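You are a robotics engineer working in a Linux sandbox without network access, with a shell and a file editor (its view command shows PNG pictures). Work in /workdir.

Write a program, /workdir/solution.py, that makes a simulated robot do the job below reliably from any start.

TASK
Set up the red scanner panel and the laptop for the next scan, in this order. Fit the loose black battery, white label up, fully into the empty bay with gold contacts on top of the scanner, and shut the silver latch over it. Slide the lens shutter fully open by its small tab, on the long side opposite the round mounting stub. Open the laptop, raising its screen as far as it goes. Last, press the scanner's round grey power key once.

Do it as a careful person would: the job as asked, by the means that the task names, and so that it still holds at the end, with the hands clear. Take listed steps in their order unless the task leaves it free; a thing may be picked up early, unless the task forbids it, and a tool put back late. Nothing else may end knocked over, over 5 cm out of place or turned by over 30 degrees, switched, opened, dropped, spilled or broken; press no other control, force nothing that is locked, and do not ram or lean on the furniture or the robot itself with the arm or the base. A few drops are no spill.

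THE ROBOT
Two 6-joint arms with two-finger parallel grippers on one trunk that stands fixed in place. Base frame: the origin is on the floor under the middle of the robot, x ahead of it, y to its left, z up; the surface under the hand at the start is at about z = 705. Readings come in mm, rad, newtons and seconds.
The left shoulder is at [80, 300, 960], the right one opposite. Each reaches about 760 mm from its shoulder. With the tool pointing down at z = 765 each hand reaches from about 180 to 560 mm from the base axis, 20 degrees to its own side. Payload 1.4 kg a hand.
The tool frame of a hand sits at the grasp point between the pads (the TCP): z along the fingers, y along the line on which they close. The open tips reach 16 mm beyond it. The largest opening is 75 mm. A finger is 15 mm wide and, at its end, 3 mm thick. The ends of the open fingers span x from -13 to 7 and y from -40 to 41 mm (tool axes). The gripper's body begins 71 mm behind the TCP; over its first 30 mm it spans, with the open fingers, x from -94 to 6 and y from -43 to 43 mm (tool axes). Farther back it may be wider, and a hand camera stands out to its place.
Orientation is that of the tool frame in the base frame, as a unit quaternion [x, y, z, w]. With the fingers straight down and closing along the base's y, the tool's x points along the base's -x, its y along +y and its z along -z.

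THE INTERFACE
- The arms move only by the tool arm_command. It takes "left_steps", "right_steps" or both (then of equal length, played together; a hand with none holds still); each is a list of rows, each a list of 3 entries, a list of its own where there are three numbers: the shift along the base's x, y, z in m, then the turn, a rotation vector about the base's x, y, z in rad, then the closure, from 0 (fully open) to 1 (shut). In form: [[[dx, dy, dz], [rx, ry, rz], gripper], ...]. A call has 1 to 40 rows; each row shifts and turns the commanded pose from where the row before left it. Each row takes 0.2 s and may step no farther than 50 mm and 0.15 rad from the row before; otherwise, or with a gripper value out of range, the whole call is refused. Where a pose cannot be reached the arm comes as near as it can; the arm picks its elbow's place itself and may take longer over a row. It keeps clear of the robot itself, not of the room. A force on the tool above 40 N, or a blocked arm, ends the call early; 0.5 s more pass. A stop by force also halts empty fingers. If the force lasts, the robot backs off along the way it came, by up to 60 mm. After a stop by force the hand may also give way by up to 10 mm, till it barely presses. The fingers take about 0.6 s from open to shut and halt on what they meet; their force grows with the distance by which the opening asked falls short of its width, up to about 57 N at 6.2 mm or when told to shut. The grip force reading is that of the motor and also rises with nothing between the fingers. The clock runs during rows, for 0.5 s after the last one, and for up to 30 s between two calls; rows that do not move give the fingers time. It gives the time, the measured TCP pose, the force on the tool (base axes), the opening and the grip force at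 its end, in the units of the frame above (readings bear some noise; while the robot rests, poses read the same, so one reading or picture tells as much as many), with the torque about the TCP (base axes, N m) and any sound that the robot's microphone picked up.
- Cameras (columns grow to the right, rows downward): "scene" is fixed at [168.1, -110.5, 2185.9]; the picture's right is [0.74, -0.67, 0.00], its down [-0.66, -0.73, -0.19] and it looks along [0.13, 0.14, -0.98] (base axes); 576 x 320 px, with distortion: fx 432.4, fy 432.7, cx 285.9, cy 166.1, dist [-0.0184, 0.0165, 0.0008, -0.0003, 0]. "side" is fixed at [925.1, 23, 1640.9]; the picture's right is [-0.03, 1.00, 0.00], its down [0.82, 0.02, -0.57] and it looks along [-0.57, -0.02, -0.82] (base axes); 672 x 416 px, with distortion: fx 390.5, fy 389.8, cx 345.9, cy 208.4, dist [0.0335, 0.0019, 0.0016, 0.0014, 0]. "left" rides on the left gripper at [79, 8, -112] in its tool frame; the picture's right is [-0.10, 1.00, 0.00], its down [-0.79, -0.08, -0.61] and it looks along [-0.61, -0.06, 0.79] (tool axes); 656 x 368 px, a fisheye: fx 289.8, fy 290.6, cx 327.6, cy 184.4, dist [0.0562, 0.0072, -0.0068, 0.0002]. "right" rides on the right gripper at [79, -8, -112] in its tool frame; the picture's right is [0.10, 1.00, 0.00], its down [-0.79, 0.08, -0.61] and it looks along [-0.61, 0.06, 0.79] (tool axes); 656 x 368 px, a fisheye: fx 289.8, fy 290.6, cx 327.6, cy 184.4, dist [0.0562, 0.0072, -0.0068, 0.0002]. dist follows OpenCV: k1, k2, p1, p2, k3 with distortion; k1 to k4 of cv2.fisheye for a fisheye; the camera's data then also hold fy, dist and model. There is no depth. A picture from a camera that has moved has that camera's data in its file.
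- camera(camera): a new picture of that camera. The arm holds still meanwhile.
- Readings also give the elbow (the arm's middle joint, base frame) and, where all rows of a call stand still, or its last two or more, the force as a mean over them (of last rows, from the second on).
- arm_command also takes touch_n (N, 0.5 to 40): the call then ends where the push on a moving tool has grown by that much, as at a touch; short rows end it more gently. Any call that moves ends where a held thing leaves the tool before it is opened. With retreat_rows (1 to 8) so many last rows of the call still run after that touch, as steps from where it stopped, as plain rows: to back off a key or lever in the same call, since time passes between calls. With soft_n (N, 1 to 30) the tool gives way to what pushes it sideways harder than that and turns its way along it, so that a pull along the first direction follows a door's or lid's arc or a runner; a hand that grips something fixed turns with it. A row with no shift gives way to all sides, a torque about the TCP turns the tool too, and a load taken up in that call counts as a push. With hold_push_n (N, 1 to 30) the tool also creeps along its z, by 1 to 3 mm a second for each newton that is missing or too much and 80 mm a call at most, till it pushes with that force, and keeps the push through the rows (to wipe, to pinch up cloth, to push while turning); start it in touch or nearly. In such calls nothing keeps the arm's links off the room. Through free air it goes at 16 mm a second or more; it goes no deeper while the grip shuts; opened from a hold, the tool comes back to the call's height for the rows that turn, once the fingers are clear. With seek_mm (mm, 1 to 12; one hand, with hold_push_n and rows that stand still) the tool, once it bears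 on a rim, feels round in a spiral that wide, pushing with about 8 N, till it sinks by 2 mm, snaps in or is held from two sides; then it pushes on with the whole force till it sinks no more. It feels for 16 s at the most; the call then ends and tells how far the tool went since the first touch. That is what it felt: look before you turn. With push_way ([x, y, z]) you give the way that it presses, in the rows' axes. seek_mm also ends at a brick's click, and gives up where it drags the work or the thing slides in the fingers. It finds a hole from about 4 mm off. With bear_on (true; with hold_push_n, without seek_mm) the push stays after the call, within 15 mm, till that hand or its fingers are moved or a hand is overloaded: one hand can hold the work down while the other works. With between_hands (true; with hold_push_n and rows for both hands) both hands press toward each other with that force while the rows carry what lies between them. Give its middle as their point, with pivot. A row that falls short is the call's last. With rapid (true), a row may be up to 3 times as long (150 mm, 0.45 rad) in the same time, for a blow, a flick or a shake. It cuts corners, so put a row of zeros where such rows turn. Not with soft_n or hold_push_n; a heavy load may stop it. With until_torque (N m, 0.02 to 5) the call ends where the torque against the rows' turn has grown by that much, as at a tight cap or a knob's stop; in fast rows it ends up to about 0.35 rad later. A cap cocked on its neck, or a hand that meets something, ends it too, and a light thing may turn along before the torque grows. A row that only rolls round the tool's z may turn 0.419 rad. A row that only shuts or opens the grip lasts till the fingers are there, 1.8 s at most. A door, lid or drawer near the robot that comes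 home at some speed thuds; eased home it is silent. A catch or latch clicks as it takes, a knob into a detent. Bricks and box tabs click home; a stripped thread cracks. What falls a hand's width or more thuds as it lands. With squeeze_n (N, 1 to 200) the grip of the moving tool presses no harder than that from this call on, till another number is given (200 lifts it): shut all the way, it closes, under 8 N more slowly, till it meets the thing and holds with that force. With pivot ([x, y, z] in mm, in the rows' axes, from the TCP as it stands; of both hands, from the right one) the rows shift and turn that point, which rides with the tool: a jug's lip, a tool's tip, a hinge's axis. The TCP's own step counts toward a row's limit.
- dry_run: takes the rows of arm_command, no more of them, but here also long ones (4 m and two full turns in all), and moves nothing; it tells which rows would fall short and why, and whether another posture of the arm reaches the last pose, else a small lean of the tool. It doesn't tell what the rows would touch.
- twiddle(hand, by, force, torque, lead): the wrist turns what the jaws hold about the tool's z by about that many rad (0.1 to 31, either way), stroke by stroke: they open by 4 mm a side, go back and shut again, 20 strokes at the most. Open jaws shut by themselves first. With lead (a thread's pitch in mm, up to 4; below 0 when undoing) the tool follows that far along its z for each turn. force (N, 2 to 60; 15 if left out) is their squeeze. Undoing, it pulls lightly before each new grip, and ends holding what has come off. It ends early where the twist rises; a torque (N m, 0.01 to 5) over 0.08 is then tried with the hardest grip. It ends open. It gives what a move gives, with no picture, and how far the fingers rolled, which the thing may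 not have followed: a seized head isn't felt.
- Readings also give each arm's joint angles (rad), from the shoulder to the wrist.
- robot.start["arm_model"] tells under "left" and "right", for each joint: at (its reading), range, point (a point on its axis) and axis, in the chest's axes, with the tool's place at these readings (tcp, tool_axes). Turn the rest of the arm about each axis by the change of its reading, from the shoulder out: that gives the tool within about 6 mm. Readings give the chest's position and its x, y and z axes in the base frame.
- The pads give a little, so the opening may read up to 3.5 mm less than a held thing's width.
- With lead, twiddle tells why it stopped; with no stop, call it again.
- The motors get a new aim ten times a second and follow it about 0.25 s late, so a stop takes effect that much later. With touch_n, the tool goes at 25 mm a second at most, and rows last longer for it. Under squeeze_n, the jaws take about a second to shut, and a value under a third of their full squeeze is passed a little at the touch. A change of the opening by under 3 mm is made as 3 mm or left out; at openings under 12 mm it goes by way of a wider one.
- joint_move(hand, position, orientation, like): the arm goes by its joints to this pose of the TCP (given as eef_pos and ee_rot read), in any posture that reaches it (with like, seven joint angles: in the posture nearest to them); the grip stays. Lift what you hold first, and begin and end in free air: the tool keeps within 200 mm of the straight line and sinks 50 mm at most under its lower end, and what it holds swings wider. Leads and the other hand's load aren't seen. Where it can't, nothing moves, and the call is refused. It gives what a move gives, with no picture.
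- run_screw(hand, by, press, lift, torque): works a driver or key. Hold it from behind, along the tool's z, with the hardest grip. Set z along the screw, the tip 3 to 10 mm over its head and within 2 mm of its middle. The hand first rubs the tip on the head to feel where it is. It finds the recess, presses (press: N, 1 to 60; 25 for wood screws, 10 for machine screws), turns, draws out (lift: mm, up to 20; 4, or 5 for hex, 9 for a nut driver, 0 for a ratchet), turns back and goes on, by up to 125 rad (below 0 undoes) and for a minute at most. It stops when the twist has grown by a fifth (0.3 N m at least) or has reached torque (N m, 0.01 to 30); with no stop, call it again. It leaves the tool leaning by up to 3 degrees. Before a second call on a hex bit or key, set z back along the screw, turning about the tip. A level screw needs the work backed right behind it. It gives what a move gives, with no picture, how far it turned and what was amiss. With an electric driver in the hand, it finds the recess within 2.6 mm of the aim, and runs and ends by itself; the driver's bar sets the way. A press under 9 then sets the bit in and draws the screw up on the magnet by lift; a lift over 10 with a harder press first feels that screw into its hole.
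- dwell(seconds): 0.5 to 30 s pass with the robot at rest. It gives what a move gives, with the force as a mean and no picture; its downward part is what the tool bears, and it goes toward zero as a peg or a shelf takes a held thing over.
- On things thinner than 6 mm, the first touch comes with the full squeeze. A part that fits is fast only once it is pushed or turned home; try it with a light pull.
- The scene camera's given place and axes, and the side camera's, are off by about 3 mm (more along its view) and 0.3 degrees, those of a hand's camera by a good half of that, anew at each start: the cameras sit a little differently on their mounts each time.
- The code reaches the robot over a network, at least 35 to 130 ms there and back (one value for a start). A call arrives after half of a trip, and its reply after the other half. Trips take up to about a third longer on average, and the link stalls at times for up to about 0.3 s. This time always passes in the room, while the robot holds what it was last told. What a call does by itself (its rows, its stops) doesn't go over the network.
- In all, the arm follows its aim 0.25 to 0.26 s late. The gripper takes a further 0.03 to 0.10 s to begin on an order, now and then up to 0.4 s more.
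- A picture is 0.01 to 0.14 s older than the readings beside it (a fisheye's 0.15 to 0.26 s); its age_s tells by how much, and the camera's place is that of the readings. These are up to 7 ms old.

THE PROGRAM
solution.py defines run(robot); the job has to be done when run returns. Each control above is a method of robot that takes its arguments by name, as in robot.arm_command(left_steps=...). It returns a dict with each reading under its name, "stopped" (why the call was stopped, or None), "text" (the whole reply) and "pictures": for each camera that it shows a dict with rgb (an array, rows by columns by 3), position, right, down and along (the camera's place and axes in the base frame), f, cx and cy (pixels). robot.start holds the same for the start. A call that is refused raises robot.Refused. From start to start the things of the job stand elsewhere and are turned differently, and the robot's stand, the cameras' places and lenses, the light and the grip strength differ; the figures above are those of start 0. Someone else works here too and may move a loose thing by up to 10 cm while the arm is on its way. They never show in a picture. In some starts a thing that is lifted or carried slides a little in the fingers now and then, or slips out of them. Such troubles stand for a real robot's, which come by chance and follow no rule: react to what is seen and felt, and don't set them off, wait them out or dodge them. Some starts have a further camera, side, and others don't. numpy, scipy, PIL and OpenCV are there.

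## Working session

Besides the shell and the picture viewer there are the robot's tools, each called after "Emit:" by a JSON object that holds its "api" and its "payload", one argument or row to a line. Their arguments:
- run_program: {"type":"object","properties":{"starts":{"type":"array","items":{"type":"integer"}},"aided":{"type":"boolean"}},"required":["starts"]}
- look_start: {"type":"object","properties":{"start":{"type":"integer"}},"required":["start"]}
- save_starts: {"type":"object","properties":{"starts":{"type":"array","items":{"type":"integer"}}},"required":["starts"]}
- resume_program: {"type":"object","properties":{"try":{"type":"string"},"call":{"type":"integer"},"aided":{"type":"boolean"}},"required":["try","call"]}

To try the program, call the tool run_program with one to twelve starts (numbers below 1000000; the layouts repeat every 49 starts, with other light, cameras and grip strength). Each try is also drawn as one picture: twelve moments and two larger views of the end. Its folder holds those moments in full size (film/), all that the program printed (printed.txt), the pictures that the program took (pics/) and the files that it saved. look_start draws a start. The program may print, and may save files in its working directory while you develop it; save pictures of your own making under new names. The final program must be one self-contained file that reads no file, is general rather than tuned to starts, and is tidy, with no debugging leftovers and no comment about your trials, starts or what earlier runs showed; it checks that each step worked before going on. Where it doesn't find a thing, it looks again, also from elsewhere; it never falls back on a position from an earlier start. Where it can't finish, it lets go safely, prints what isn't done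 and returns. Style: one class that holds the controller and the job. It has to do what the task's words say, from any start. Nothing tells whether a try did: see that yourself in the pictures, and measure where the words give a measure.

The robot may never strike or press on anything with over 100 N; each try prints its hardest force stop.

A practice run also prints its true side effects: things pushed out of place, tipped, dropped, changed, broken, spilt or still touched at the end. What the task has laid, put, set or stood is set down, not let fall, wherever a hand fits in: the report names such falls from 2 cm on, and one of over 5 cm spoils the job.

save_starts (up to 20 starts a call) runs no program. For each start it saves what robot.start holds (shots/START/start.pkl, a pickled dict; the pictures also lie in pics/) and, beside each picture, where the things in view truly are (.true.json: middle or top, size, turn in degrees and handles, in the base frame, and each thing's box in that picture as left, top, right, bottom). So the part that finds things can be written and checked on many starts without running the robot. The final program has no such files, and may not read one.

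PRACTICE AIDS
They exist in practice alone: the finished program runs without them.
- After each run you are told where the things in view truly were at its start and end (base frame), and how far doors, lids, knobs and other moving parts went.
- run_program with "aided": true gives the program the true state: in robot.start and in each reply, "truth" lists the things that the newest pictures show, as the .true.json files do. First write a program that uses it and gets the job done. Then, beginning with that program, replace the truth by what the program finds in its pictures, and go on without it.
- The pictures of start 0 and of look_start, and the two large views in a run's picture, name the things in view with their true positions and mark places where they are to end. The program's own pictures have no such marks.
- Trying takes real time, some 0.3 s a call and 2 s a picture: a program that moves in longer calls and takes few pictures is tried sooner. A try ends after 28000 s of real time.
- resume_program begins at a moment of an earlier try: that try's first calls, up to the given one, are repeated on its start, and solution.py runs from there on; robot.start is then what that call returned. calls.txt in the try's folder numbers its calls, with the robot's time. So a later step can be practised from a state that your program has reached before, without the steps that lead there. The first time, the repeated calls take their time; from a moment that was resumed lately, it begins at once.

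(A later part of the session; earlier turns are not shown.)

```bash
cd /workdir && wc -l src/*.py && cat tools/build.sh && cat src/90_job.py
```

```text
   349 src/10_geometry.py
   207 src/20_vision.py
   321 src/30_filter.py
   260 src/40_motion.py
   119 src/50_find.py
   305 src/60_battery.py
   133 src/70_controls.py
    94 src/75_laptop.py
   167 src/80_drag.py
    49 src/90_job.py
  2004 total
#!/bin/bash
# build.sh [experiment]: concatenates src/*.py (and the debug class plus an experiment) into solution.py
cd /workdir; cat src/*.py | grep -v '^ *self\.note(' > tools/sol.py
if [ -n "$1" ]; then cat src/*.py tools/dbg.py $1 > solution.py; else cp tools/sol.py solution.py; fi
python3 -m py_compile solution.py

    # ---------------------------------------------------------------------------- job

    def recover(self):
        """Lets go of all, the battery on the table or the scanner, takes the hands away and looks again."""
        for hand in filter(self.is_out, SIDE):
            self.relax(hand)
            if self.holder == hand:
                self.put_aside(hand)
            elif self.closure[hand] == 1 and self.width(hand) > 3:
                self.grip(hand, min(self.width(hand) + 20, OPEN))
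            self.park(hand)
        for name in filter(self.anchor.__contains__, ('scanner', 'laptop')):
            self.see_fixed(name)

    def attempt(self, step):
        """Does a step, and begins it anew after any mishap; True once it is seen to be done."""
        for action in (step, self.recover) * 5:
            try:
                done = action()
                if action is step:
                    return done
            except Exception as mishap:
                self.note(__import__('traceback').format_exc(-2) * (not isinstance(mishap, RuntimeError)), None)
                print('Mishap:', mishap)
        return False

    def do_job(self):
        steps = {'find the scanner and the laptop': self.survey,
                 'fit the battery': self.fit_battery,
                 'shut the latch': self.shut_latch,
                 'open the shutter': self.open_shutter,
                 'open the laptop': self.open_laptop,
                 'press the power key': self.press_power_key}
        for name, step in steps.items():
            if not self.attempt(step):
                break
            self.done.append(name)
            self.note('DONE ' + name, None)
        left = list(steps)[len(self.done):]
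        left += [f'slide the {name} back to its place' for name in list(self.home)
                 if not self.attempt(lambda: self.put_back(name))]
        for hand in SIDE:
            self.attempt(lambda: self.park(hand))
        print('Not done: ' + ', '.join(left) if left else 'All is done.')


def run(robot):
    ScanSetup(robot).do_job()
```

```bash
cd /workdir && cat src/10_geometry.py src/20_vision.py src/30_filter.py
```

```text
"""Sets up the scanner panel and the laptop: battery, latch, shutter, lid, power key.

Lengths are in mm, angles in rad, poses are 4 x 4 frames in the robot's base frame. One
Kalman filter holds the places of the things and the errors of the arms and cameras; each
picture corrects it by a fit of the things' edges. Moves are chosen from many candidates
by reach and clearance, and each step is checked in a picture before the next begins.
"""
import re
from contextlib import contextmanager

import cv2
import numpy as np
from scipy.interpolate import interp1d
from scipy.sparse.csgraph import dijkstra
from scipy.spatial.transform import Rotation

DEG = np.pi / 180
TABLE = 705.0
SIDE = {'left': 1, 'right': -1}
OTHER = {'left': 'right', 'right': 'left'}


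# ------------------------------------------------------------------------------ frames

def shift(x=0.0, y=0.0, z=0.0):
    """Frames moved by x, y and z, which may be arrays."""
    frames = np.zeros(np.broadcast(x, y, z).shape + (4, 4)) + np.eye(4)
    frames[..., 0, 3], frames[..., 1, 3], frames[..., 2, 3] = x, y, z
    return frames


def at(points):
    """Frames moved to the points."""
    return shift(*np.moveaxis(np.asarray(points, float), -1, 0))


def turn(axis, angle):
    """Frames turned about the axis 'x', 'y' or 'z'."""
    a, b = {'x': (1, 2), 'y': (2, 0), 'z': (0, 1)}[axis]
    frames = np.zeros(np.shape(angle) + (4, 4)) + np.eye(4)
    frames[..., a, a] = frames[..., b, b] = np.cos(angle)
    frames[..., b, a] = np.sin(angle)
    frames[..., a, b] = -np.sin(angle)
    return frames


def twist(six):
    """Frames from a shift and three angles."""
    six = np.asarray(six, float)
    return at(six[..., :3]) @ turn('z', six[..., 5]) @ turn('y', six[..., 4]) @ turn('x', six[..., 3])


def inverse(frames):
    return np.linalg.inv(frames)


def carry(frames, points):
    """Points of a frame, seen from outside it."""
    points = np.asarray(points, float)
    if points.ndim == 1:
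        return frames[..., :3, :3] @ points + frames[..., :3, 3]
    return points @ np.swapaxes(frames[..., :3, :3], -1, -2) + frames[..., None, :3, 3]


def rotation_between(start, end):
    """The rotation vector, in base axes, that turns one frame into another."""
    return Rotation.from_matrix(end[:3, :3] @ start[:3, :3].T).as_rotvec()


def heading(frame):
    return np.arctan2(frame[..., 1, 0], frame[..., 0, 0])


def wrap(angle):
    return (angle + np.pi) % (2 * np.pi) - np.pi


def norm(vectors):
    return np.linalg.norm(vectors, axis=-1)


def unit(vectors):
    return vectors / (norm(vectors)[..., None] + 1e-12)


def box_distance(points, low, high):
    beyond = np.maximum(np.maximum(low - points, points - high), 0)
    return np.sqrt(np.einsum('...i,...i', beyond, beyond))


def box_rim(low, high):
    """Points round the upper rim of a box."""
    share = np.linspace(0, 1, int(max(np.subtract(high, low)) / 25) + 3)
    x, y = np.concatenate([grid(share, (0, 1)), grid((0, 1), share)], 1)
    return low + np.column_stack([x, y, np.full(len(x), 0.95)]) * np.subtract(high, low)


def grid(*axes):
    """All combinations of the axes' values, one flat array for each axis."""
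    return [a.ravel() for a in np.meshgrid(*axes, indexing='ij')]


# --------------------------------------------------------------------------------- arm

LOWER = np.array([-2.583, -1.536, 0.035, -1.536, 0.035, -2.059])
UPPER = np.array([3.019, 2.059, 3.054, 1.536, 3.107, 2.059])
UPPER_ARM, FOREARM, WRIST, ELBOW_BEND = 264.0, 252.2, 73.8, 0.2403
PARK = np.array([-0.75, -0.55, 2.0, 0.92, np.pi / 2, 0.0])
SLACK = np.array([0.2, 0.7, 0.28, 0.3, 0.3, 0.27]) * DEG    # how far friction holds a joint behind its aim
STIFFNESS = np.array([80, 80, 80, 10, 10, 10]) * 1000.0       # N mm per rad
MOST_GIVE = 110.0    # how far the aim may run ahead of a tool that pushes
JOINT_LEVER = np.array([450, 450, 350, 200, 200, 100])
TOOL = shift(44.0, 0.0, 166.3)
DOWN = turn('y', np.pi)
TIP = shift(0.0, 0.0, 16.0)
OPEN = 75.0
CAMERA = shift(79, 0, -112) @ turn('y', -0.657) @ turn('z', np.pi / 2)
# A finger's outline: height along the tool, its back edge and its thickness.
FINGER = np.array([[16, -5, 3], [6, -13, 3.5], [-12, -28, 6.5], [-31, -47, 13.5],
                   [-46, -67, 21], [-55, -93, 23], [-72, -93, 24]])


def arm_frames(hand, q):
    """The frames of shoulder, elbow, wrist, hand and tool at the joint angles q."""
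    s, q = SIDE[hand], np.moveaxis(np.asarray(q, float), -1, 0)
    shoulder = shift(60, 300 * s, 960) @ turn('z', -s * q[0]) @ shift(20) @ turn('y', q[1])
    elbow = shoulder @ shift(z=UPPER_ARM) @ turn('y', q[2] - ELBOW_BEND)
    wrist = elbow @ shift(z=FOREARM) @ turn('y', q[3] + ELBOW_BEND)
    palm = wrist @ shift(z=WRIST) @ turn('x', -s * (q[4] - np.pi / 2)) @ turn('z', -s * q[5])
    return shoulder, elbow, wrist, palm, palm @ TOOL


def forward(hand, q):
    return arm_frames(hand, q)[-1]


def backward(hand, poses):
    """The joint angles for tool poses; NaN where the arm is too short."""
    s = SIDE[hand]
    palm = shift(-60, -300 * s, -960) @ poses @ inverse(TOOL)
    swing = np.arctan2(palm[..., 1, 3], palm[..., 0, 3])
    palm = turn('z', -swing) @ palm
    pitch = np.arctan2(palm[..., 0, 2], palm[..., 2, 2]) % (2 * np.pi)
    yaw = np.arcsin(np.clip(-palm[..., 1, 2], -1, 1))
    rest = turn('x', -yaw) @ turn('y', -pitch) @ palm
    roll = np.arctan2(rest[..., 1, 0], rest[..., 0, 0])
    out = palm[..., 0, 3] - 20 - WRIST * np.sin(pitch)
    up = palm[..., 2, 3] - WRIST * np.cos(pitch)
    cosine = (out ** 2 + up ** 2 - UPPER_ARM ** 2 - FOREARM ** 2) / (2 * UPPER_ARM * FOREARM)
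    bend = np.arccos(np.where(np.abs(cosine) < 1.05, np.clip(cosine, -1, 1), np.nan))
    lift = np.arctan2(out, up) - np.arctan2(FOREARM * np.sin(bend), UPPER_ARM + FOREARM * np.cos(bend))
    return np.stack([-s * swing, lift, bend + ELBOW_BEND, pitch - lift - bend - ELBOW_BEND,
                     np.pi / 2 - s * yaw, -s * roll], -1)


def tip_slopes(hand, q):
    """How far the fingertips move for each joint's turn, in mm per rad."""
    tips = carry(forward(hand, q[..., None, :] + 1e-4 * np.eye(7, 6)), TIP[:3, 3])
    return (tips[..., :6, :] - tips[..., 6:, :]) / 1e-4


def softness(hand, q, ways):
    """How far the fingertips give under a force in the ways, in mm per N."""
    return (tip_slopes(hand, q) @ ways[..., None])[..., 0] ** 2 @ (1 / STIFFNESS)


def spaced(hand, corners, pace):
    """Joint angles along the corners, so far apart that the tool steps by pace mm at most."""
    corners = np.vstack([corners[0], np.clip(corners[1:], LOWER + 0.01, UPPER - 0.01)])
    corners[:, 2] = np.maximum(corners[:, 2], ELBOW_BEND + 0.06)
    fine = np.vstack([np.linspace(a, b, 12, endpoint=False) for a, b in zip(corners, corners[1:])] + [corners[-1]])
    poses = forward(hand, fine)
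    angles = Rotation.from_matrix(poses[1:, :3, :3] @ poses[:-1, :3, :3].transpose(0, 2, 1)).magnitude()
    effort = np.maximum(norm(np.diff(poses[:, :3, 3], axis=0)) / pace, angles / min(0.12, pace / 150))
    effort = np.concatenate([[0], np.cumsum(effort + 1e-9)])
    return interp1d(effort, fine, axis=0)(np.linspace(0, effort[-1], int(np.ceil(effort[-1])) + 1))


def finger_balls(width):
    """Balls (x, y, z, radius) in the tool frame that fill both fingers, those of the tips first."""
    balls = []
    for z in (14.5, 9, 2, -6, -14, -24, -36, -50, -62):
        back, thick = (np.interp(-z, -FINGER[:, 0], FINGER[:, k]) for k in (1, 2))
        r = thick / 2
        for x in np.linspace(6.5 - r, back + r, 3 if z > 0 else 5):
            balls += [[x, side * (width / 2 + r), z, r] for side in (1, -1)]
    return np.array(balls)


TIP_BALLS = finger_balls(0)[:18]
# The gripper's body, its motor and, last, the camera on its stalk.
HAND_BALLS = np.array([[x, y, -86, 15] for x in (-79, -56, -32, -9) for y in (-28, 0, 28)]
                      + [[-44, 0, -122, 36], [-44, 0, -166, 38], [20, 0, -132, 12], [50, 0, -128, 12],
                         [86, 0, -120, 22]], float)


# Balls (x, y, z, radius) in the upper arm, the cranked forearm and the wrist, whose motor stands out.
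LINK_BALLS = [np.array(balls, float) for balls in (
    [[0, 0, 90, 38], [0, 0, 150, 38], [0, 0, 210, 42], [0, 0, 264, 50]],
    [[-60, 0, 20, 38], [-44, 0, 80, 36], [-30, 0, 135, 36], [-15, 0, 195, 36], [0, 0, 252, 40]],
    [[0, 0, 37, 34], [-52, 0, 68, 37], [-78, 0, 68, 38]])]
LINK_RADII = np.vstack(LINK_BALLS)[:, 3]


def link_centres(frames):
    return np.concatenate([carry(frame, balls[:, :3]) for frame, balls in zip(frames, LINK_BALLS)], -2)


def leaning(leans, spin_step=15):
    """Tool orientations that lean from straight down by the given degrees."""
    rows = [(lean, way, spin) for lean in leans for way in range(0, 360, 20 if lean else 360)
            for spin in range(0, 360, spin_step)]
    lean, way, spin = np.array(rows).T * DEG
    return turn('z', way) @ turn('y', -lean) @ turn('z', spin) @ DOWN


def angle_between(a, b):
    return np.arccos(np.clip((unit(a) * unit(b)).sum(-1), -1, 1))


def tip_lead(turns, ways):
    """How far the shut fingers reach beyond the middle of their tips, by orientation and way."""
    return (carry(turns, TIP_BALLS[:, :3] - TIP[:3, 3]) @ np.transpose(ways) + TIP_BALLS[:, 3:]).max(-2)


def touching(points, ways, turns):
    """Poses of the shut hand, by orientation and point, whose tips bear on each point in its way."""
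    return at(points - tip_lead(turns, ways)[..., None] * ways) @ turns[:, None] @ inverse(TIP)


def pinching(frame, pitches, depth):
    """Tool poses that close along the frame's y from above, with the tips depth below its origin."""
    flip, pitch = grid((0, np.pi), np.array(pitches) * DEG)
    height = 16 * np.cos(pitch) + np.where(pitch > 0, 6.5, -5) * np.sin(pitch) - depth
    return frame @ shift(z=height) @ turn('z', flip) @ turn('y', -pitch) @ DOWN


# ------------------------------------------------------------------------------ things

# Each part is a box (part, frame that it rides on, low corner, high corner).
PARTS = [
    ('table', 'room', (-2000, -2000, 0), (2000, 2000, TABLE)),
    ('trunk', 'room', (-78, -430, 800), (163, 430, 862)),
    ('trunk', 'room', (-70, -30, 862), (-10, 30, 1400)),
    ('trunk', 'room', (20, 260, 862), (110, 340, 990)),
    ('trunk', 'room', (20, -340, 862), (110, -260, 990)),
    ('scanner', 'scanner', (-22, -160, 0), (123, 160, 71)),
    ('strip', 'scanner', (-68, -157, 0), (-22, 157, 69)),
    ('rim', 'scanner', (-68, 58, 60), (-22, 150, 75.5)),
    ('stub', 'scanner', (-121, -28, 7), (-68, 28, 63)),
    ('rail', 'scanner', (123, -155, 54), (126.5, 155, 60)),
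    ('post', 'scanner', (-49, 48, 69), (-40, 57, 106)),
    ('bar', 'latch', (-6, -5.5, 99.5), (54, 5.5, 103.5)),
    ('fin', 'latch', (24, -3, 103), (54, 3, 117)),
    ('tab', 'shutter', (123, 7, 22), (140, 15, 52)),
    ('battery', 'battery', (-19, -42, 0), (19, 42, 30)),
    ('base', 'laptop', (-204, -284, 0), (204, 6, 35)),
    ('plug', 'laptop', (-275, -220, 0), (-204, -185, 35)),
    ('lid', 'lid', (-204, -270, -3.5), (204, -7, 8.5)),
]
BAY = shift(-45.1, 104.8, 69.0)
LATCH_PIVOT = shift(-44.6, 52.6)
POWER_KEY = np.array([-39.6, -122.0, 71.0])
DISPLAY = np.column_stack(grid(np.linspace(-54, -32, 6), np.linspace(-42, 32, 12), [71]))
LABEL = np.column_stack(grid(np.linspace(-11.5, 11.5, 24), np.linspace(-32, 32, 65), [30]))
CORNERS = np.column_stack(grid((-12.5, -10, 10, 12.5), (-38, -35, 35, 38), [37]))
FEET = np.column_stack(grid((-45, 100), (-140, 140), [0]))
LATCH_SHUT = 90 * DEG
SHUTTER_TRAVEL = 34.0
HINGE = shift(z=40.0)
RED_TOP = 71.0
LID_STOP = 130 * DEG
LOOKOUTS = np.array([[x, y, TABLE + 30] for x in (300, 540) for y in (0, 280, -280)])
RIDERS = {'scanner': ('scanner', 'latch', 'shutter'), 'laptop': ('laptop', 'lid'), 'battery': ('battery',)}
MIDDLE = {'scanner': shift(0, 0), 'laptop': shift(-30, -138)}
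# The middle of a thing's friction on the table, how widely that friction is spread, and its force.
FOOTING = {'scanner': (shift(25, 0), 122, 15), 'laptop': (shift(0, -130), 180, 21)}


def battery_grasps():
    """Tool poses in the battery's frame, with the fingertips clear of the bay's rim, and how awkward each is."""
    poses = np.concatenate([pinching(shift(0, along, 30) @ turn('z', np.pi / 2), range(-30, 41, 10), 18)
                            for along in (-20, -10, 0, 10, 20)])
    pitch = np.arcsin(-poses[:, 2, 0])
    return poses, 8 * np.abs(pitch + 10 * DEG) + 25 * np.maximum(pitch - 25 * DEG, 0) + 0.25 * np.abs(poses[:, 1, 3])


GRASPS, GRASP_COST = battery_grasps()
ROLLS = {'back': np.pi, 'flank': np.pi / 2}    # what brings the label up, by the face that is up
TABLE_STOPS = (0, 0.15, 0.3, 0.45)    # shares of the way to the laptop at which a tipped battery may be set down
GAPE = 52.0    # the opening round the battery


def is_up(battery):
    """Whether a pose of the battery is on top of the scanner rather than on the table."""
    return battery[..., 2, 3] > TABLE + 55


def hover_height(battery):
    """How far above its grasp the fingers are clear of the battery and of a scanner beside it."""
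    return 50 if is_up(battery) else 75


def rolled(places, angle):
    """The battery's poses after a turn about its long axis."""
    return places @ shift(z=15) @ turn('y', angle) @ shift(z=-15)


def dipped(side, inward, height, tilted):
    """The battery's pose over the bay, by the lower corner that goes in first: on one side, at the contacts' end."""
    corner = np.array([19 * side, 42, 0])
    tilt = turn('x', -5 * DEG * tilted) @ turn('y', 9 * DEG * side * tilted)
    return BAY @ at(corner + [-side * inward, -inward, height]) @ tilt @ at(-corner)


def lid_moment(angle):
    """What it takes to raise the lid against its friction and its weight, in N mm."""
    return np.maximum(1400 + 1250 * np.cos(angle), 900)


def lid_ways(angles):
    """The ways to push the lid: square to it, but flatter while it is low, as the arms are soft upward."""
    return turn('x', -np.maximum(angles, 0.7 * angles + 27 * DEG))[:, :3, 2]


def slid(name, point, direction, steps):
    """A thing's poses, seen from the first, as the point is slid 10 mm at a time, and the force that this takes."""
    centre, radius, friction = FOOTING[name]
    way = turn('z', direction)[:3, 0]
    lever = np.cross(point - centre[:3, 3], way)[2] / radius
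    advance = 10 / (1 + lever ** 2)
    half = turn('z', advance * lever / radius / 2)
    step = centre @ half @ at(advance * way) @ half @ inverse(centre)
    return np.array([np.linalg.matrix_power(step, k) for k in range(steps + 1)]), friction / np.hypot(1, lever)


def overhang(start, ends):
    """How much farther out to the side, where the table may end, the scanner's two outer feet come.

    It stands on three feet, so the outermost one counts less.
    """
    first, last = (np.sort(np.abs(carry(frames, FEET)[..., 1]), -1)[..., 2:] for frames in (start, ends))
    return np.maximum(last - np.maximum(first, first[1] - 45), 0) @ [1, 0.5]
< truncated lines 344-619 >
...eye(4)
        for name in ('scanner', 'laptop', 'battery'):
            if name in self.anchor:
                parent = frames[self.holder if name == 'battery' else 'room']
                frames[name] = parent @ self.anchor[name] @ twist(state[..., SLOT[name]])
        latch, shutter, lid = (state[..., SLOT[name].start] for name in ('latch', 'shutter', 'lid'))
        if 'scanner' in frames:
            frames['latch'] = frames['scanner'] @ LATCH_PIVOT @ turn('z', latch)
            frames['shutter'] = frames['scanner'] @ shift(y=shutter)
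        if 'laptop' in frames:
            frames['lid'] = frames['laptop'] @ HINGE @ turn('x', -lid)
        return frames

    def frame(self, name):
        return self.frames()[name]

    def assume(self, name, value, spread):
        """Sets a part of the state anew, with the given uncertainty."""
        slot = SLOT[name]
        self.state[slot] = value
        self.spread[slot, :] = self.spread[:, slot] = 0
        self.spread[slot, slot] = np.diag(np.atleast_1d(spread) ** 2.0)

    def place(self, name, pose, spread, holder='room'):
        """Takes a thing to be at the pose; the battery may ride on a hand or on the scanner."""
        if name == 'battery':
            self.holder = holder
        self.anchor[name] = inverse(self.frame(holder)) @ pose
        self.assume(name, 0, spread)

    @contextmanager
    def supposing(self, name, pose):
        """Takes a thing to be at the pose for the time of a plan."""
        anchor = self.anchor[name]
        self.anchor[name] = pose @ inverse(twist(self.state[SLOT[name]]))
        try:
            yield
        finally:
            self.anchor[name] = anchor

    def riders(self, name):
        """The frames that move with a thing."""
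        return RIDERS[name] + ('battery',) * (self.holder == name)

    def doubt(self, name, spread):
        """Makes a part of the state less certain."""
        self.spread[SLOT[name], SLOT[name]] += np.diag(np.atleast_1d(spread) ** 2.0)

    # ------------------------------------------------------------------------- seeing

    def look(self, camera):
        """Takes a picture and prepares it: its colour planes and where the robot does not hide it.

        Open fingers in a hand's own picture tell how its camera sits on the mount.
        """
        view = dict(self.robot.camera(camera=camera)['pictures'][camera], name=camera)
        given = at(view['position'])
        given[:3, :3] = Rotation.from_matrix(np.array([view['right'], view['down'], view['along']]).T).as_matrix()
        if camera not in self.lens:
            self.lens[camera] = inverse(forward(camera, self.read_joints(camera))) @ given if camera in SIDE else given
        for hand in SIDE:
            slot, moved = SLOT[hand + ' play'], np.abs(self.read_joints(hand) - self.last_seen[hand]).sum()
            kept = np.exp(-moved / 0.8 - 0.02)
            self.state[slot] *= kept
            self.spread[slot, :] *= kept
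            self.spread[:, slot] *= kept
            self.doubt(hand + ' play', PLAY * np.sqrt(1 - kept ** 2))
            self.last_seen[hand] = self.read_joints(hand)
        view['planes'], view['free'] = colour_planes(view['rgb']), np.ones(view['rgb'].shape[:2], np.float32)
        if camera in SIDE and self.width(camera) > OPEN - 0.7:
            self.correct(view, camera, share=0.75)
        view['free'] = self.free_pixels(view)
        return view

    def camera_frame(self, view, state=None, frames=None):
        state = self.state if state is None else state
        parent = (frames or self.frames(state))[view['name'] if view['name'] in SIDE else 'room']
        return parent @ self.lens[view['name']] @ twist(state[..., SLOT[view['name'] + ' mount']])

    def free_pixels(self, view):
        """1 where the picture is not covered by the robot's arms or by the lens's dark corners."""
        hidden = np.zeros(view['rgb'].shape[:2], np.uint8)
        to_camera = inverse(self.camera_frame(view))
        for hand in SIDE:
            frames = arm_frames(hand, self.joints(hand))
            if hand == view['name']:
                half = self.width(hand) / 2
                blocks = [[[x, side * (half + y), z] for z, back, thick in pair for x in (7, back) for y in (0, thick)]
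                          for pair in zip(FINGER, FINGER[1:]) for side in (1, -1)]
                blocks += [np.column_stack(grid((7, -60), (y, y + 8), (-63, -110))) for y in range(-48, 48, 8)]
                for block in blocks:
                    corners = project(view, carry(to_camera @ frames[-1], block))
                    cv2.fillConvexPoly(hidden, cv2.convexHull(np.int32(np.round(corners))), 1)
            else:
                balls = np.vstack([finger_balls(self.width(hand)), HAND_BALLS])
                balls[:, :3] = carry(frames[-1], balls[:, :3])
                balls = np.vstack([balls, np.column_stack([link_centres(frames), LINK_RADII])])
                centres = carry(to_camera, balls[:, :3])
                for pixel, centre, radius in zip(project(view, centres), centres, balls[:, 3] + 10):
                    if centre[2] > radius:
                        cv2.circle(hidden, np.int32(np.round(pixel)).tolist(),
                                   int(view['f'] * radius / norm(centre)), 1, -1)
        rows, columns = np.indices(hidden.shape)
        if view['model'] == 'fisheye':
            hidden[np.hypot(columns - view['cx'], rows - view['cy']) > 1.125 * view['f']] = 1
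        hidden[[0, -1]] = hidden[:, [0, -1]] = 1
        size = 11 if view['name'] in SIDE else 5
        return np.float32(1 - cv2.dilate(hidden, np.ones((size, size), np.uint8)))

    def in_sight(self, eye, points, frames, ignore=()):
        """Whether no known thing stands between the eye and each point."""
        clear = np.ones(np.broadcast(eye, points).shape[:-1], bool)
        for part, name, low, high in PARTS:
            if name in frames and name not in ignore:
                inside = inverse(frames[name])
                clear &= ~box_crossed(carry(inside, eye), carry(inside, points), low, high)
        return clear

    def edge_pixels(self, view, edges, state, offset=0):
        frames = self.frames(state)
        to_camera = inverse(self.camera_frame(view, state, frames))
        points, local = edges['point'] + offset, np.zeros(state.shape[:-1] + (len(edges), 3))
        for name in set(edges['frame']):
            mine = edges['frame'] == name
            local[..., mine, :] = carry(to_camera @ frames[name], points[mine])
        return project(view, local)

    def visible_edges(self, view, edges, state):
        """Those of the edges that the picture should show, their pixels, normals and pixels per mm."""
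        frames = self.frames(state)
        eye = self.camera_frame(view, state, frames)[:3, 3]
        points, towards = np.zeros((2, len(edges), 3))
        for name in set(edges['frame']):
            mine = edges['frame'] == name
            points[mine] = carry(frames[name], edges['point'][mine])
            towards[mine] = carry(inverse(frames[name]), eye) - edges['point'][mine]
        pixels = self.edge_pixels(view, edges, state)
        along = unit(self.edge_pixels(view, edges, state, 0.3 * edges['along']) - pixels)
        normals = along[:, ::-1] * [1, -1]
        bounding = edges['from'] < 0
        outside = self.edge_pixels(view, edges, state, 0.3 * (edges['out'] + edges['face'] * bounding[:, None]))
        outward = ((outside - pixels) * normals).sum(1)
        seen = (((unit(towards) * edges['face']).sum(1) > 0.06 * ~bounding) & (sample(view['free'], pixels) > 0.9)
                & ((towards * edges['out']).sum(1) * edges['from'] >= 0) & self.in_sight(eye, points, frames))
        return edges[seen], pixels[seen], (normals * np.sign(outward)[:, None])[seen], view['f'] / norm(towards[seen])

    def match(self, view, *names):
        """Fits the state to the named edges in a picture: (share of them found, their number, state, spread)."""
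        model = np.concatenate([EDGES[name] for name in names])
        values, axes = np.linalg.eigh(self.spread)
        root = (axes * np.sqrt(np.maximum(values, 0)))[:, values > 1e-14]
        step, size = np.zeros(root.shape[1]), root.shape[1]
        for widest in (40, 24, 12, 6, 3.5, 2.5, 2.5):
            state = self.state + root @ step
            edges, pixels, normals, scale = self.visible_edges(view, model, state)
            if len(edges) < 8:
                return 0.0, 0, self.state, self.spread
            moved = self.edge_pixels(view, edges, state + 1e-3 * root.T)
            slope = ((moved - pixels) * normals).sum(2).T / 1e-3
            reach = np.minimum(widest, 3 * norm(slope) + 2.5)
            offset, contrast = find_edges(view, edges['colour'], pixels, normals, reach)
            found, wanted, miss = contrast > 0.035, offset + slope @ step, offset
            noise = 0.6 if names == ('label',) else 0.8 + 0.6 * scale    # the label's edges are the sharpest
            for _ in range(6):
                weight = found / noise ** 2 / (1 + (miss / np.maximum(reach / 4, 0.8)) ** 2)
                stiffness = np.eye(size) + slope.T @ (slope * weight[:, None])
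                step = np.linalg.solve(stiffness, slope.T @ (weight * wanted))
                miss = wanted - slope @ step
        good = found & (np.abs(miss) < 1.2 + 0.3 * scale)
        share = good.mean() if step @ step < 60 else 0.0
        return share, int(good.sum()), self.state + root @ step, root @ np.linalg.solve(stiffness, root.T)

    def correct(self, view, *names, share=0.6, least=14):
        """Corrects the state by the named edges if the picture shows them about where they are expected."""
        found, count, state, spread = self.match(view, *names)
        if found < share or count < least:
            return False
        self.state, self.spread = state, spread
        return True

    def scan(self, view, name, values, spread, *edges):
        """Tries the values for a moving part and keeps the one whose edges fit best; False if none fits."""
        before, fits = (self.state.copy(), self.spread.copy()), []
        for value in values:
            self.assume(name, value, spread)
            fits.append(self.match(view, *edges))
            self.state, self.spread = before[0].copy(), before[1].copy()
        share, count, state, spread = max(fits, key=lambda fit: fit[0] * fit[1])
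        if share < 0.75 or count < 30:
            return False
        self.state, self.spread = state, spread
        return True

    def measure(self, view, name, values):
        """Sets a metal part, which may look light or dark, to the value at which its edges stand out most."""
        scores = []
        for value in values:
            self.assume(name, value, values[1] - values[0])
            _, pixels, normals, _ = self.visible_edges(view, EDGES[name], self.state)
            sides = pixels + normals * np.array([-1.3, 1.3])[:, None, None]
            light, red = (sample(view['planes'][colour], sides) for colour in (LIGHT, RED))
            contrast = np.hypot(np.diff(light, axis=0), np.diff(red, axis=0)) / (light.sum(0) + 0.2)
            scores.append(np.minimum(contrast, 0.25).sum() / (len(pixels) + 5))
        self.assume(name, values[np.argmax(scores)], values[1] - values[0])
        return self.value(name)

    def may_lie(self, points, face):
        """Whether the battery could lie at the points: on the scanner, or beside it and in front of the laptop.

        A tipped battery is not looked for on the scanner's strip, which is as dark as it is.
        """
        frames = self.frames()
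        gaps = {part: box_distance(carry(inverse(frames[name]), points - 10 * UP), np.subtract(low, 20 * UP), high)
                for part, name, low, high in PARTS if name in ('scanner', 'laptop')}
        beside = (np.min(list(gaps.values()), 0) > 12) & (carry(inverse(frames['laptop']), points)[..., 1] < -150)
        on_top = (gaps['scanner'] == 0) & (gaps['strip'] > 12)
        if face == 'label':
            on_top = np.minimum(gaps['scanner'], gaps['strip']) == 0
        return np.where(points[..., 2] > TABLE + 55, on_top, beside & (points[..., 0] > 150))

    def search(self, view, look, marks, centre, radius, step, yaws, floor, count):
        """The poses within radius of centre at which a thing's marks agree best with the picture, with their scores."""
        pad = int(max(norm(m[:, :2]).max() for m in marks.values()) / step) + 2
        size = 2 * int(radius / step) + 1
        axis = (np.arange(size + 2 * pad) - size // 2 - pad) * step
        xs, ys = np.meshgrid(centre[0] + axis, centre[1] + axis, indexing='ij')
        camera, is_battery = self.camera_frame(view), look not in FOOTING
        things = {name: frame for name, frame in self.frames().items()
                  if name == 'room' or is_battery and name == 'scanner' and floor == TABLE}
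        score = np.zeros((len(yaws), size, size), np.float32)
        for colour, points in marks.items():
            layers, blur = {}, 0.35 * step * view['f'] / norm(camera[:3, 3] - [*centre, floor])
            plane = cv2.GaussianBlur(view['planes'][colour], (0, 0), blur)
            for z in set(points[:, 2]):
                world = np.stack([xs, ys, np.full_like(xs, floor + z)], -1).reshape(-1, 3)
                pixels = project(view, carry(inverse(camera), world))
                free = (sample(view['free'], pixels) > 0.9) & self.in_sight(camera[:3, 3], world, things)
                seen = sample(plane, pixels) * free
                layers[z] = np.float32(np.stack([free, seen, seen ** 2]).reshape((3,) + xs.shape))
            for k, yaw in enumerate(yaws):
                sums = np.zeros((2, 3, size, size), np.float32)
                cells = np.int32(np.round(carry(turn('z', yaw), points[:, :3])[:, :2] / step)) + pad
                for (i, j), (z, much) in zip(cells, points[:, 2:]):
                    sums[int(much)] += layers[z][:, i:i + size, j:j + size]
                total = sums.sum(0)
                number = total[0] + 1e-3
                means = sums[:, 1] / (sums[:, 0] + 1e-3)
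                variance = np.maximum(total[2] / number - (total[1] / number) ** 2, 0)
                agreement = (means[1] - means[0]) * np.sqrt(sums[0, 0] * sums[1, 0] / (variance + 0.04 ** 2)) / number
                score[k] += agreement * np.minimum(number / (0.7 * len(points)), 1) / len(marks)
        if is_battery:
            score *= self.may_lie(np.stack([xs, ys, np.full_like(xs, floor)], -1)[pad:-pad, pad:-pad], look)
        best = []
        for _ in range(count):
            k, i, j = np.unravel_index(score.argmax(), score.shape)
            best.append((float(score[k, i, j]), shift(xs[i + pad, 0], ys[0, j + pad], floor) @ turn('z', yaws[k])))
            near = 6
            score[np.abs(wrap(yaws - yaws[k])) < 35 * DEG, max(i - near, 0):i + near, max(j - near, 0):j + near] = -1
        return best
```

```bash
cd /workdir && tools/build.sh && cp solution.py /workdir/plain_1630.py && cat src/20_vision.py && sed -n 1,75p src/30_filter.py
```

```text
# ------------------------------------------------------------------------ how they look

RED, GREEN, LIGHT, DARK, GOLD, PALE, GREY = range(7)
UP, EAST, NORTH = np.eye(3)[[2, 0, 1]]
EDGE = np.dtype([('point', float, 3), ('along', float, 3), ('out', float, 3), ('face', float, 3),
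                 ('colour', int), ('from', int), ('frame', 'U8')])


def line(frame, start, end, out, colour, count, face=UP, seen_from=0):
    """Points on an edge of a coloured face; seen_from limits them to a view from outside (1) or inside (-1)."""
    start, end = np.array(start, float), np.array(end, float)
    return [(start + (k + 0.5) / count * (end - start), unit(end - start), out, face, colour, seen_from, frame)
            for k in range(count)]


def ring(frame, centre, radius, colour, count):
    """Points on the rim of a coloured disc."""
    outs = turn('z', np.arange(count) * 2 * np.pi / count)[:, :3, 0]
    return [(centre + radius * out, np.cross(UP, out), out, UP, colour, 0, frame) for out in outs]


def patch(frame, xs, ys, z, colour, counts, face=UP):
    """Points on the rim of a coloured rectangle."""
    points = []
    for k, sign in enumerate((-1, 1)):
        inset = 0.06 * (xs[1] - xs[0]), 0.06 * (ys[1] - ys[0])
        points += line(frame, (xs[0] + inset[0], ys[k], z), (xs[1] - inset[0], ys[k], z),
                       sign * NORTH, colour, counts[0], face)
        points += line(frame, (xs[k], ys[0] + inset[1], z), (xs[k], ys[1] - inset[1], z),
                       sign * EAST, colour, counts[1], face)
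    return points


def outline(frame, low, high, colour, spacing):
    """Points on all edges of a box, each to be seen only where it bounds the box's silhouette."""
    points, corners, axes = [], np.array([low, high], float), np.eye(3)
    for face, out, a, b in zip(*grid(range(3), range(3), (0, 1), (0, 1))):
        if face != out:
            along = 3 - face - out
            ends = corners.copy()
            ends[:, face], ends[:, out] = corners[a, face], corners[b, out]
            ends[:, along] += 0.05 * (high[along] - low[along]) * np.array([1, -1])
            points += line(frame, *ends, (2 * b - 1) * axes[out], colour,
                           int((high[along] - low[along]) / spacing), (2 * a - 1) * axes[face], -1)
    return points


def scanner_edges():
    points = line('scanner', (-22.1, -150, 69.8), (-22.1, 45, 69.8), -EAST, RED, 20)
    points += line('scanner', (-21.8, 66, 75.8), (-21.8, 147, 75.8), -EAST, RED, 12, seen_from=1)
    points += line('scanner', (-21.8, 66, 70.0), (-21.8, 147, 70.0), -EAST, RED, 12, seen_from=-1)
    points += line('scanner', (117.5, -150, 71.2), (117.5, 150, 71.2), EAST, RED, 28, seen_from=-1)
    points += line('scanner', (-68, -150, 69), (-68, -35, 69), -EAST, DARK, 8, seen_from=-1)
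    points += line('scanner', (-68, 66, 75.5), (-68, 147, 75.5), -EAST, DARK, 8, seen_from=-1)
    for side in (-1, 1):
        points += line('scanner', (-12, 160 * side, 71.2), (110, 160 * side, 71.2), side * NORTH, RED, 14,
                       seen_from=-1)
        for x in (-11.4, 108.5):
            points += ring('scanner', np.array([x, 147.7 * side, 71.5]), 2.3, PALE, 4)
    points += ring('scanner', POWER_KEY, 8.9, LIGHT, 10) + ring('scanner', POWER_KEY + 40 * NORTH, 8.9, GREEN, 10)
    for k in range(-2, 3):
        x = -45.6 + 5.2 * k
        for side in (-1, 1):
            y = 137.5 + 5.2 * side
            points += line('scanner', (x - 1, y, 70.3), (x + 1, y, 70.3), side * NORTH, GOLD, 1)
    for side in (-1, 1):
        x = -45.6 + 11.8 * side
        points += line('scanner', (x, 133, 70.3), (x, 142, 70.3), side * EAST, GOLD, 3)
    return points


def finger_edges(hand):
    """The outline of the open fingers as the hand's own camera sees it."""
    stretches = (((6.5, 40.7, 11), (6.5, 44.3, -9), NORTH, 7), ((6.5, 46.9, -17), (6.5, 57.35, -42), NORTH, 9),
                 ((-15, 37.5, 4), (-45, 39.5, -29), -NORTH, 12))
    return [point for mirror in np.array([[1, 1, 1], [1, -1, 1]]) for start, end, out, count in stretches
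            for point in line(hand, mirror * start, mirror * end, mirror * out, DARK, count, EAST)]


EDGES = {name: np.array(points, EDGE) for name, points in {
    **{hand: finger_edges(hand) for hand in SIDE},
    'scanner': scanner_edges(),
    'label': patch('battery', (-12.2, 12.2), (-33.3, 33.3), 30.5, LIGHT, (6, 12)),
    'back': outline('battery', (-18.5, -41, 2), (18.5, 41, 29.5), GREY, 6),
    'flank': outline('battery', (-14.5, -41, 2), (14.5, 41, 37.5), GREY, 6),
    'laptop': [edge for edge in outline('laptop', (-204, -284, 2), (204, 6, 34), DARK, 14) if edge[0][1] < -30],
    'screen': patch('lid', (-192, 192), (-250, -33), -3.5, LIGHT, (20, 12), -UP),
    'latch': patch('latch', (-6, 54), (-5.5, 5.5), 103, LIGHT, (24, 0)),
    'shutter': patch('shutter', (124, 140), (7.5, 14.5), 52, LIGHT, (10, 0)),
}.items()}


def spots(xs, ys, z, value, frame=np.eye(4)):
    """Marks (x, y, z, value) that tell where a thing has much (1) or little (0) of a colour."""
    points = carry(frame, np.column_stack(grid(xs, ys, [z])))
    return np.column_stack([points, np.full(len(points), value)])


def laptop_marks(angle):
    lid, across = HINGE @ turn('x', -angle * (angle < 60 * DEG)), np.linspace(-188, 188, 8)
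    marks = np.vstack([spots(across, np.linspace(-255, -20, 6), 8, 0, lid), spots(across, [-268], 35, 0),
                       spots([-226, 226], np.linspace(-255, -20, 6), 8, 1, lid),
                       spots(across, [28], 35, 1), spots(across, [-318, -345], 20, 1),
                       spots([-226, 226], [-275, -300], 35, 1)])
    marks[:, 2] = np.round(marks[:, 2] / 25) * 25
    return {LIGHT: marks}


SCANNER_MARKS = {
    RED: np.vstack([spots([-12, 28, 68, 107], np.linspace(-150, 150, 8), 70, 1),
                    spots([-34, 132], np.linspace(-150, 150, 8), 70, 0),
                    spots([-12, 28, 68, 107], [-178, 178], 70, 0)]),
    LIGHT: np.vstack([spots([-32, -58], [-145, -105, -65, 75, 95, 115], 70, 0),
                      spots([-100, 160], [-145, -105, -65, 75, 110, 145], 70, 1)])}
LABEL_MARKS = {
    LIGHT: np.vstack([spots([-8, 0, 8], np.linspace(-28, 28, 7), 30, 1),
                      spots([-16.5, 16.5], np.linspace(-30, 30, 7), 30, 0),
                      spots([-14, -7, 0, 7, 14], [-38.5, 38.5], 30, 0)])}


def block_marks(half_width, height):
    """Marks of a tipped battery; they spare the middle of its ends, where the contacts may shine."""
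    along = np.linspace(-36, 36, 7)
    return {GREY: np.vstack([spots(np.array([-0.8, 0.8]) * half_width, along, height, 1),
                             spots([-5, 5], along[2:-2], height, 1),
                             spots([-half_width - 12, half_width + 12], along, height / 2, 0),
                             spots([-12, -4, 4, 12], [-52, 52], height / 2, 0)])}


def project(view, points):
    """The pixels of points given in the camera's frame."""
    x, y, z = np.moveaxis(points, -1, 0)
    k = view['dist']
    if view['model'] == 'fisheye':
        radius = np.hypot(x, y) + 1e-9
        angle = np.arctan2(radius, z)
        square = np.minimum(angle ** 2, 2.5)
        scale = angle * (1 + square * (k[0] + square * (k[1] + square * (k[2] + square * k[3])))) / radius
        u, v = x * scale, y * scale
    else:
        a, b = x / np.maximum(z, 1), y / np.maximum(z, 1)
        square = np.minimum(a * a + b * b, 2)
        scale = 1 + square * (k[0] + square * (k[1] + square * k[4]))
        u = a * scale + 2 * k[2] * a * b + k[3] * (square + 2 * a * a)
        v = b * scale + k[2] * (square + 2 * b * b) + 2 * k[3] * a * b
    return np.stack([view['f'] * u + view['cx'], view['fy'] * v + view['cy']], -1)


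def sample(image, pixels):
    """An image's values at the pixels, 0 outside it."""
    flat = np.clip(pixels.reshape(-1, 2), -1e4, 1e4).astype(np.float32)
    padded = np.vstack([flat, np.zeros((1024 - len(flat) % 1024, 2), np.float32)]).reshape(-1, 1024, 2)
    return cv2.remap(image, padded, None, cv2.INTER_LINEAR).ravel()[:len(flat)].reshape(pixels.shape[:-1])


def colour_planes(rgb):
    """The planes RED to GREY of a picture, freed of its exposure and colour cast."""
    image = cv2.GaussianBlur(rgb.astype(np.float32), (0, 0), 0.7)
    light = image.mean(2)
    bright = image[light >= np.percentile(light, 60)]
    cast = np.median(bright / bright.mean(1, keepdims=True), 0)
    red, green, blue = np.moveaxis(image / np.clip(cast, 0.8, 1.2) / np.percentile(light, 90), -1, 0)
    light = (red + green + blue) / 3
    return np.float32([red - green, green - red, light, -light, red - blue, green - red, 1.5 * green - 2 * red])


def find_edges(view, colours, pixels, normals, reach):
    """How far along its normal the best fall of each colour lies, and its contrast (0 if there is none)."""
    steps = np.arange(-np.ceil(reach.max()) - 1.5, np.ceil(reach.max()) + 1.6, 0.5)
    middle = pixels[:, None] + normals[:, None] * steps[:, None]
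    lanes = middle[:, :, None] + (normals[:, ::-1] * [1, -1])[:, None, None] * np.array([-1, 0, 1])[:, None]
    profile = np.zeros(middle.shape[:2], np.float32)
    for colour in set(colours):
        profile[colours == colour] = sample(view['planes'][colour], lanes[colours == colour]).mean(2)
    light, free = sample(view['planes'][LIGHT], middle), sample(view['free'], middle) > 0.5
    fall, steps = profile[:, :-4] - profile[:, 4:], steps[2:-2]
    contrast = fall / (light[:, :-4] + light[:, 4:] + 0.2)
    peak = (fall[:, 1:-1] >= fall[:, :-2]) & (fall[:, 1:-1] > fall[:, 2:]) & free[:, 3:-3]
    nearness = 1 - 0.6 * (steps[1:-1] / reach[:, None]) ** 2
    worth = peak * np.sqrt(np.maximum(fall * contrast, 0))[:, 1:-1] * (fall[:, 1:-1] > 0) * nearness * (nearness > 0.39)
    rows, best = np.arange(len(pixels)), worth.argmax(1) + 1
    before, top, after = (fall[rows, best + k] for k in (-1, 0, 1))
    offset = steps[best] + 0.25 * (before - after) / np.minimum(before - 2 * top + after, -1e-6)
    found = worth.max(1) > 0
    return offset * found, contrast[rows, best] * found


def box_crossed(origin, points, low, high):
    """Whether the straight way from origin to each point goes right through the box."""
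    way = points - origin
    way = np.where(np.abs(way) < 1e-9, 1e-9, way)
    a, b = (np.add(low, 1.5) - origin) / way, (np.subtract(high, 1.5) - origin) / way
    enter, leave = np.minimum(a, b).max(-1), np.maximum(a, b).min(-1)
    return (enter < leave) & (enter > 0) & (leave < 1)


# What the filter holds, and how uncertain each value is at first.
UNKNOWNS = {'scanner': [0] * 6, 'laptop': [0] * 6, 'battery': [0] * 6, 'latch': [0], 'shutter': [0], 'lid': [0],
            'scene mount': [3, 3, 5] + [0.005] * 3, 'side mount': [3, 3, 5] + [0.005] * 3}
NUDGED = [1.5, 1.5, 1, 0.012, 0.012, 0.01]    # how far a push may have shifted or tipped the scanner
PLAY = np.array([0.003, 0.003, 0.004, 0.008, 0.008, 0.008])
for _hand in SIDE:
    UNKNOWNS.update({_hand: [0.035] * 6, _hand + ' play': list(PLAY), _hand + ' mount': [1.3, 1.3, 2.2] + [0.003] * 3})
_ENDS = np.cumsum([len(spread) for spread in UNKNOWNS.values()])
SLOT = {name: slice(end - len(UNKNOWNS[name]), end) for name, end in zip(UNKNOWNS, _ENDS)}


class ScanSetup:
    """The controller of both arms and the job that it does."""

    def __init__(self, robot):
        self.robot = robot
        self.heard = ''
        self.take_readings(robot.start)
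        self.fixed_cameras = [name for name in ('scene', 'side') if name in robot.start['pictures']]
        self.state = np.zeros(_ENDS[-1])
        self.spread = np.diag(np.concatenate(list(UNKNOWNS.values())) ** 2)
        self.state[SLOT['lid']] = 30 * DEG
        self.anchor = {}
        self.home = {}
        self.done, self.useless = [], []
        self.grasp_cost = GRASP_COST.copy()
        self.holder, self.taken_from = 'room', None
        self.face, self.key_touched = None, False
        self.calibrated = set()
        self.lens = {}
        self.aim = {hand: self.read_joints(hand) for hand in SIDE}
        self.trail = {hand: np.zeros(6) for hand in SIDE}
        self.closure = {hand: 0.0 for hand in SIDE}
        self.last_seen = dict(self.aim)
        self.random = np.random.default_rng(0)

    # ------------------------------------------------------------------ what is known

    def read_joints(self, hand):
        return self.read[hand]

    def take_readings(self, readings):
        """Keeps a reply, and the joint angles that agree best with both its angles and its tool poses."""
        self.readings, self.read = readings, {}
        for hand in SIDE:
            q = np.delete(np.array(readings[hand + '_joint angles'], float), 2)
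            slopes, error = tip_slopes(hand, q), readings[hand + '_eef_pos'] - forward(hand, q)[:3, 3]
            self.read[hand] = q + slopes @ np.linalg.solve(slopes.T @ slopes + 300 ** 2 * np.eye(3), error)
        self.heard += str(readings.get('heard') or '')

    def arm_error(self, hand, state=None):
        state = self.state if state is None else state
        return state[..., SLOT[hand]] + state[..., SLOT[hand + ' play']]

    def joints(self, hand):
        """The joint angles as they truly are."""
        return self.read_joints(hand) + self.arm_error(hand)

    def tool(self, hand):
        return forward(hand, self.joints(hand))

    def width(self, hand):
        return self.readings[hand + '_width']

    def value(self, name):
        return self.state[SLOT[name]][0]

    def frames(self, state=None):
        """The frames of the hands and of all things found so far."""
        state = self.state if state is None else state
        frames = {hand: forward(hand, self.read_joints(hand) + self.arm_error(hand, state)) for hand in SIDE}
        frames['room'] = np.eye(4)
        for name in ('scanner', 'laptop', 'battery'):
            if name in self.anchor:
                parent = frames[self.holder if name == 'battery' else 'room']
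                frames[name] = parent @ self.anchor[name] @ twist(state[..., SLOT[name]])
        latch, shutter, lid = (state[..., SLOT[name].start] for name in ('latch', 'shutter', 'lid'))
        if 'scanner' in frames:
            frames['latch'] = frames['scanner'] @ LATCH_PIVOT @ turn('z', latch)
            frames['shutter'] = frames['scanner'] @ shift(y=shutter)
        if 'laptop' in frames:
            frames['lid'] = frames['laptop'] @ HINGE @ turn('x', -lid)
        return frames
```

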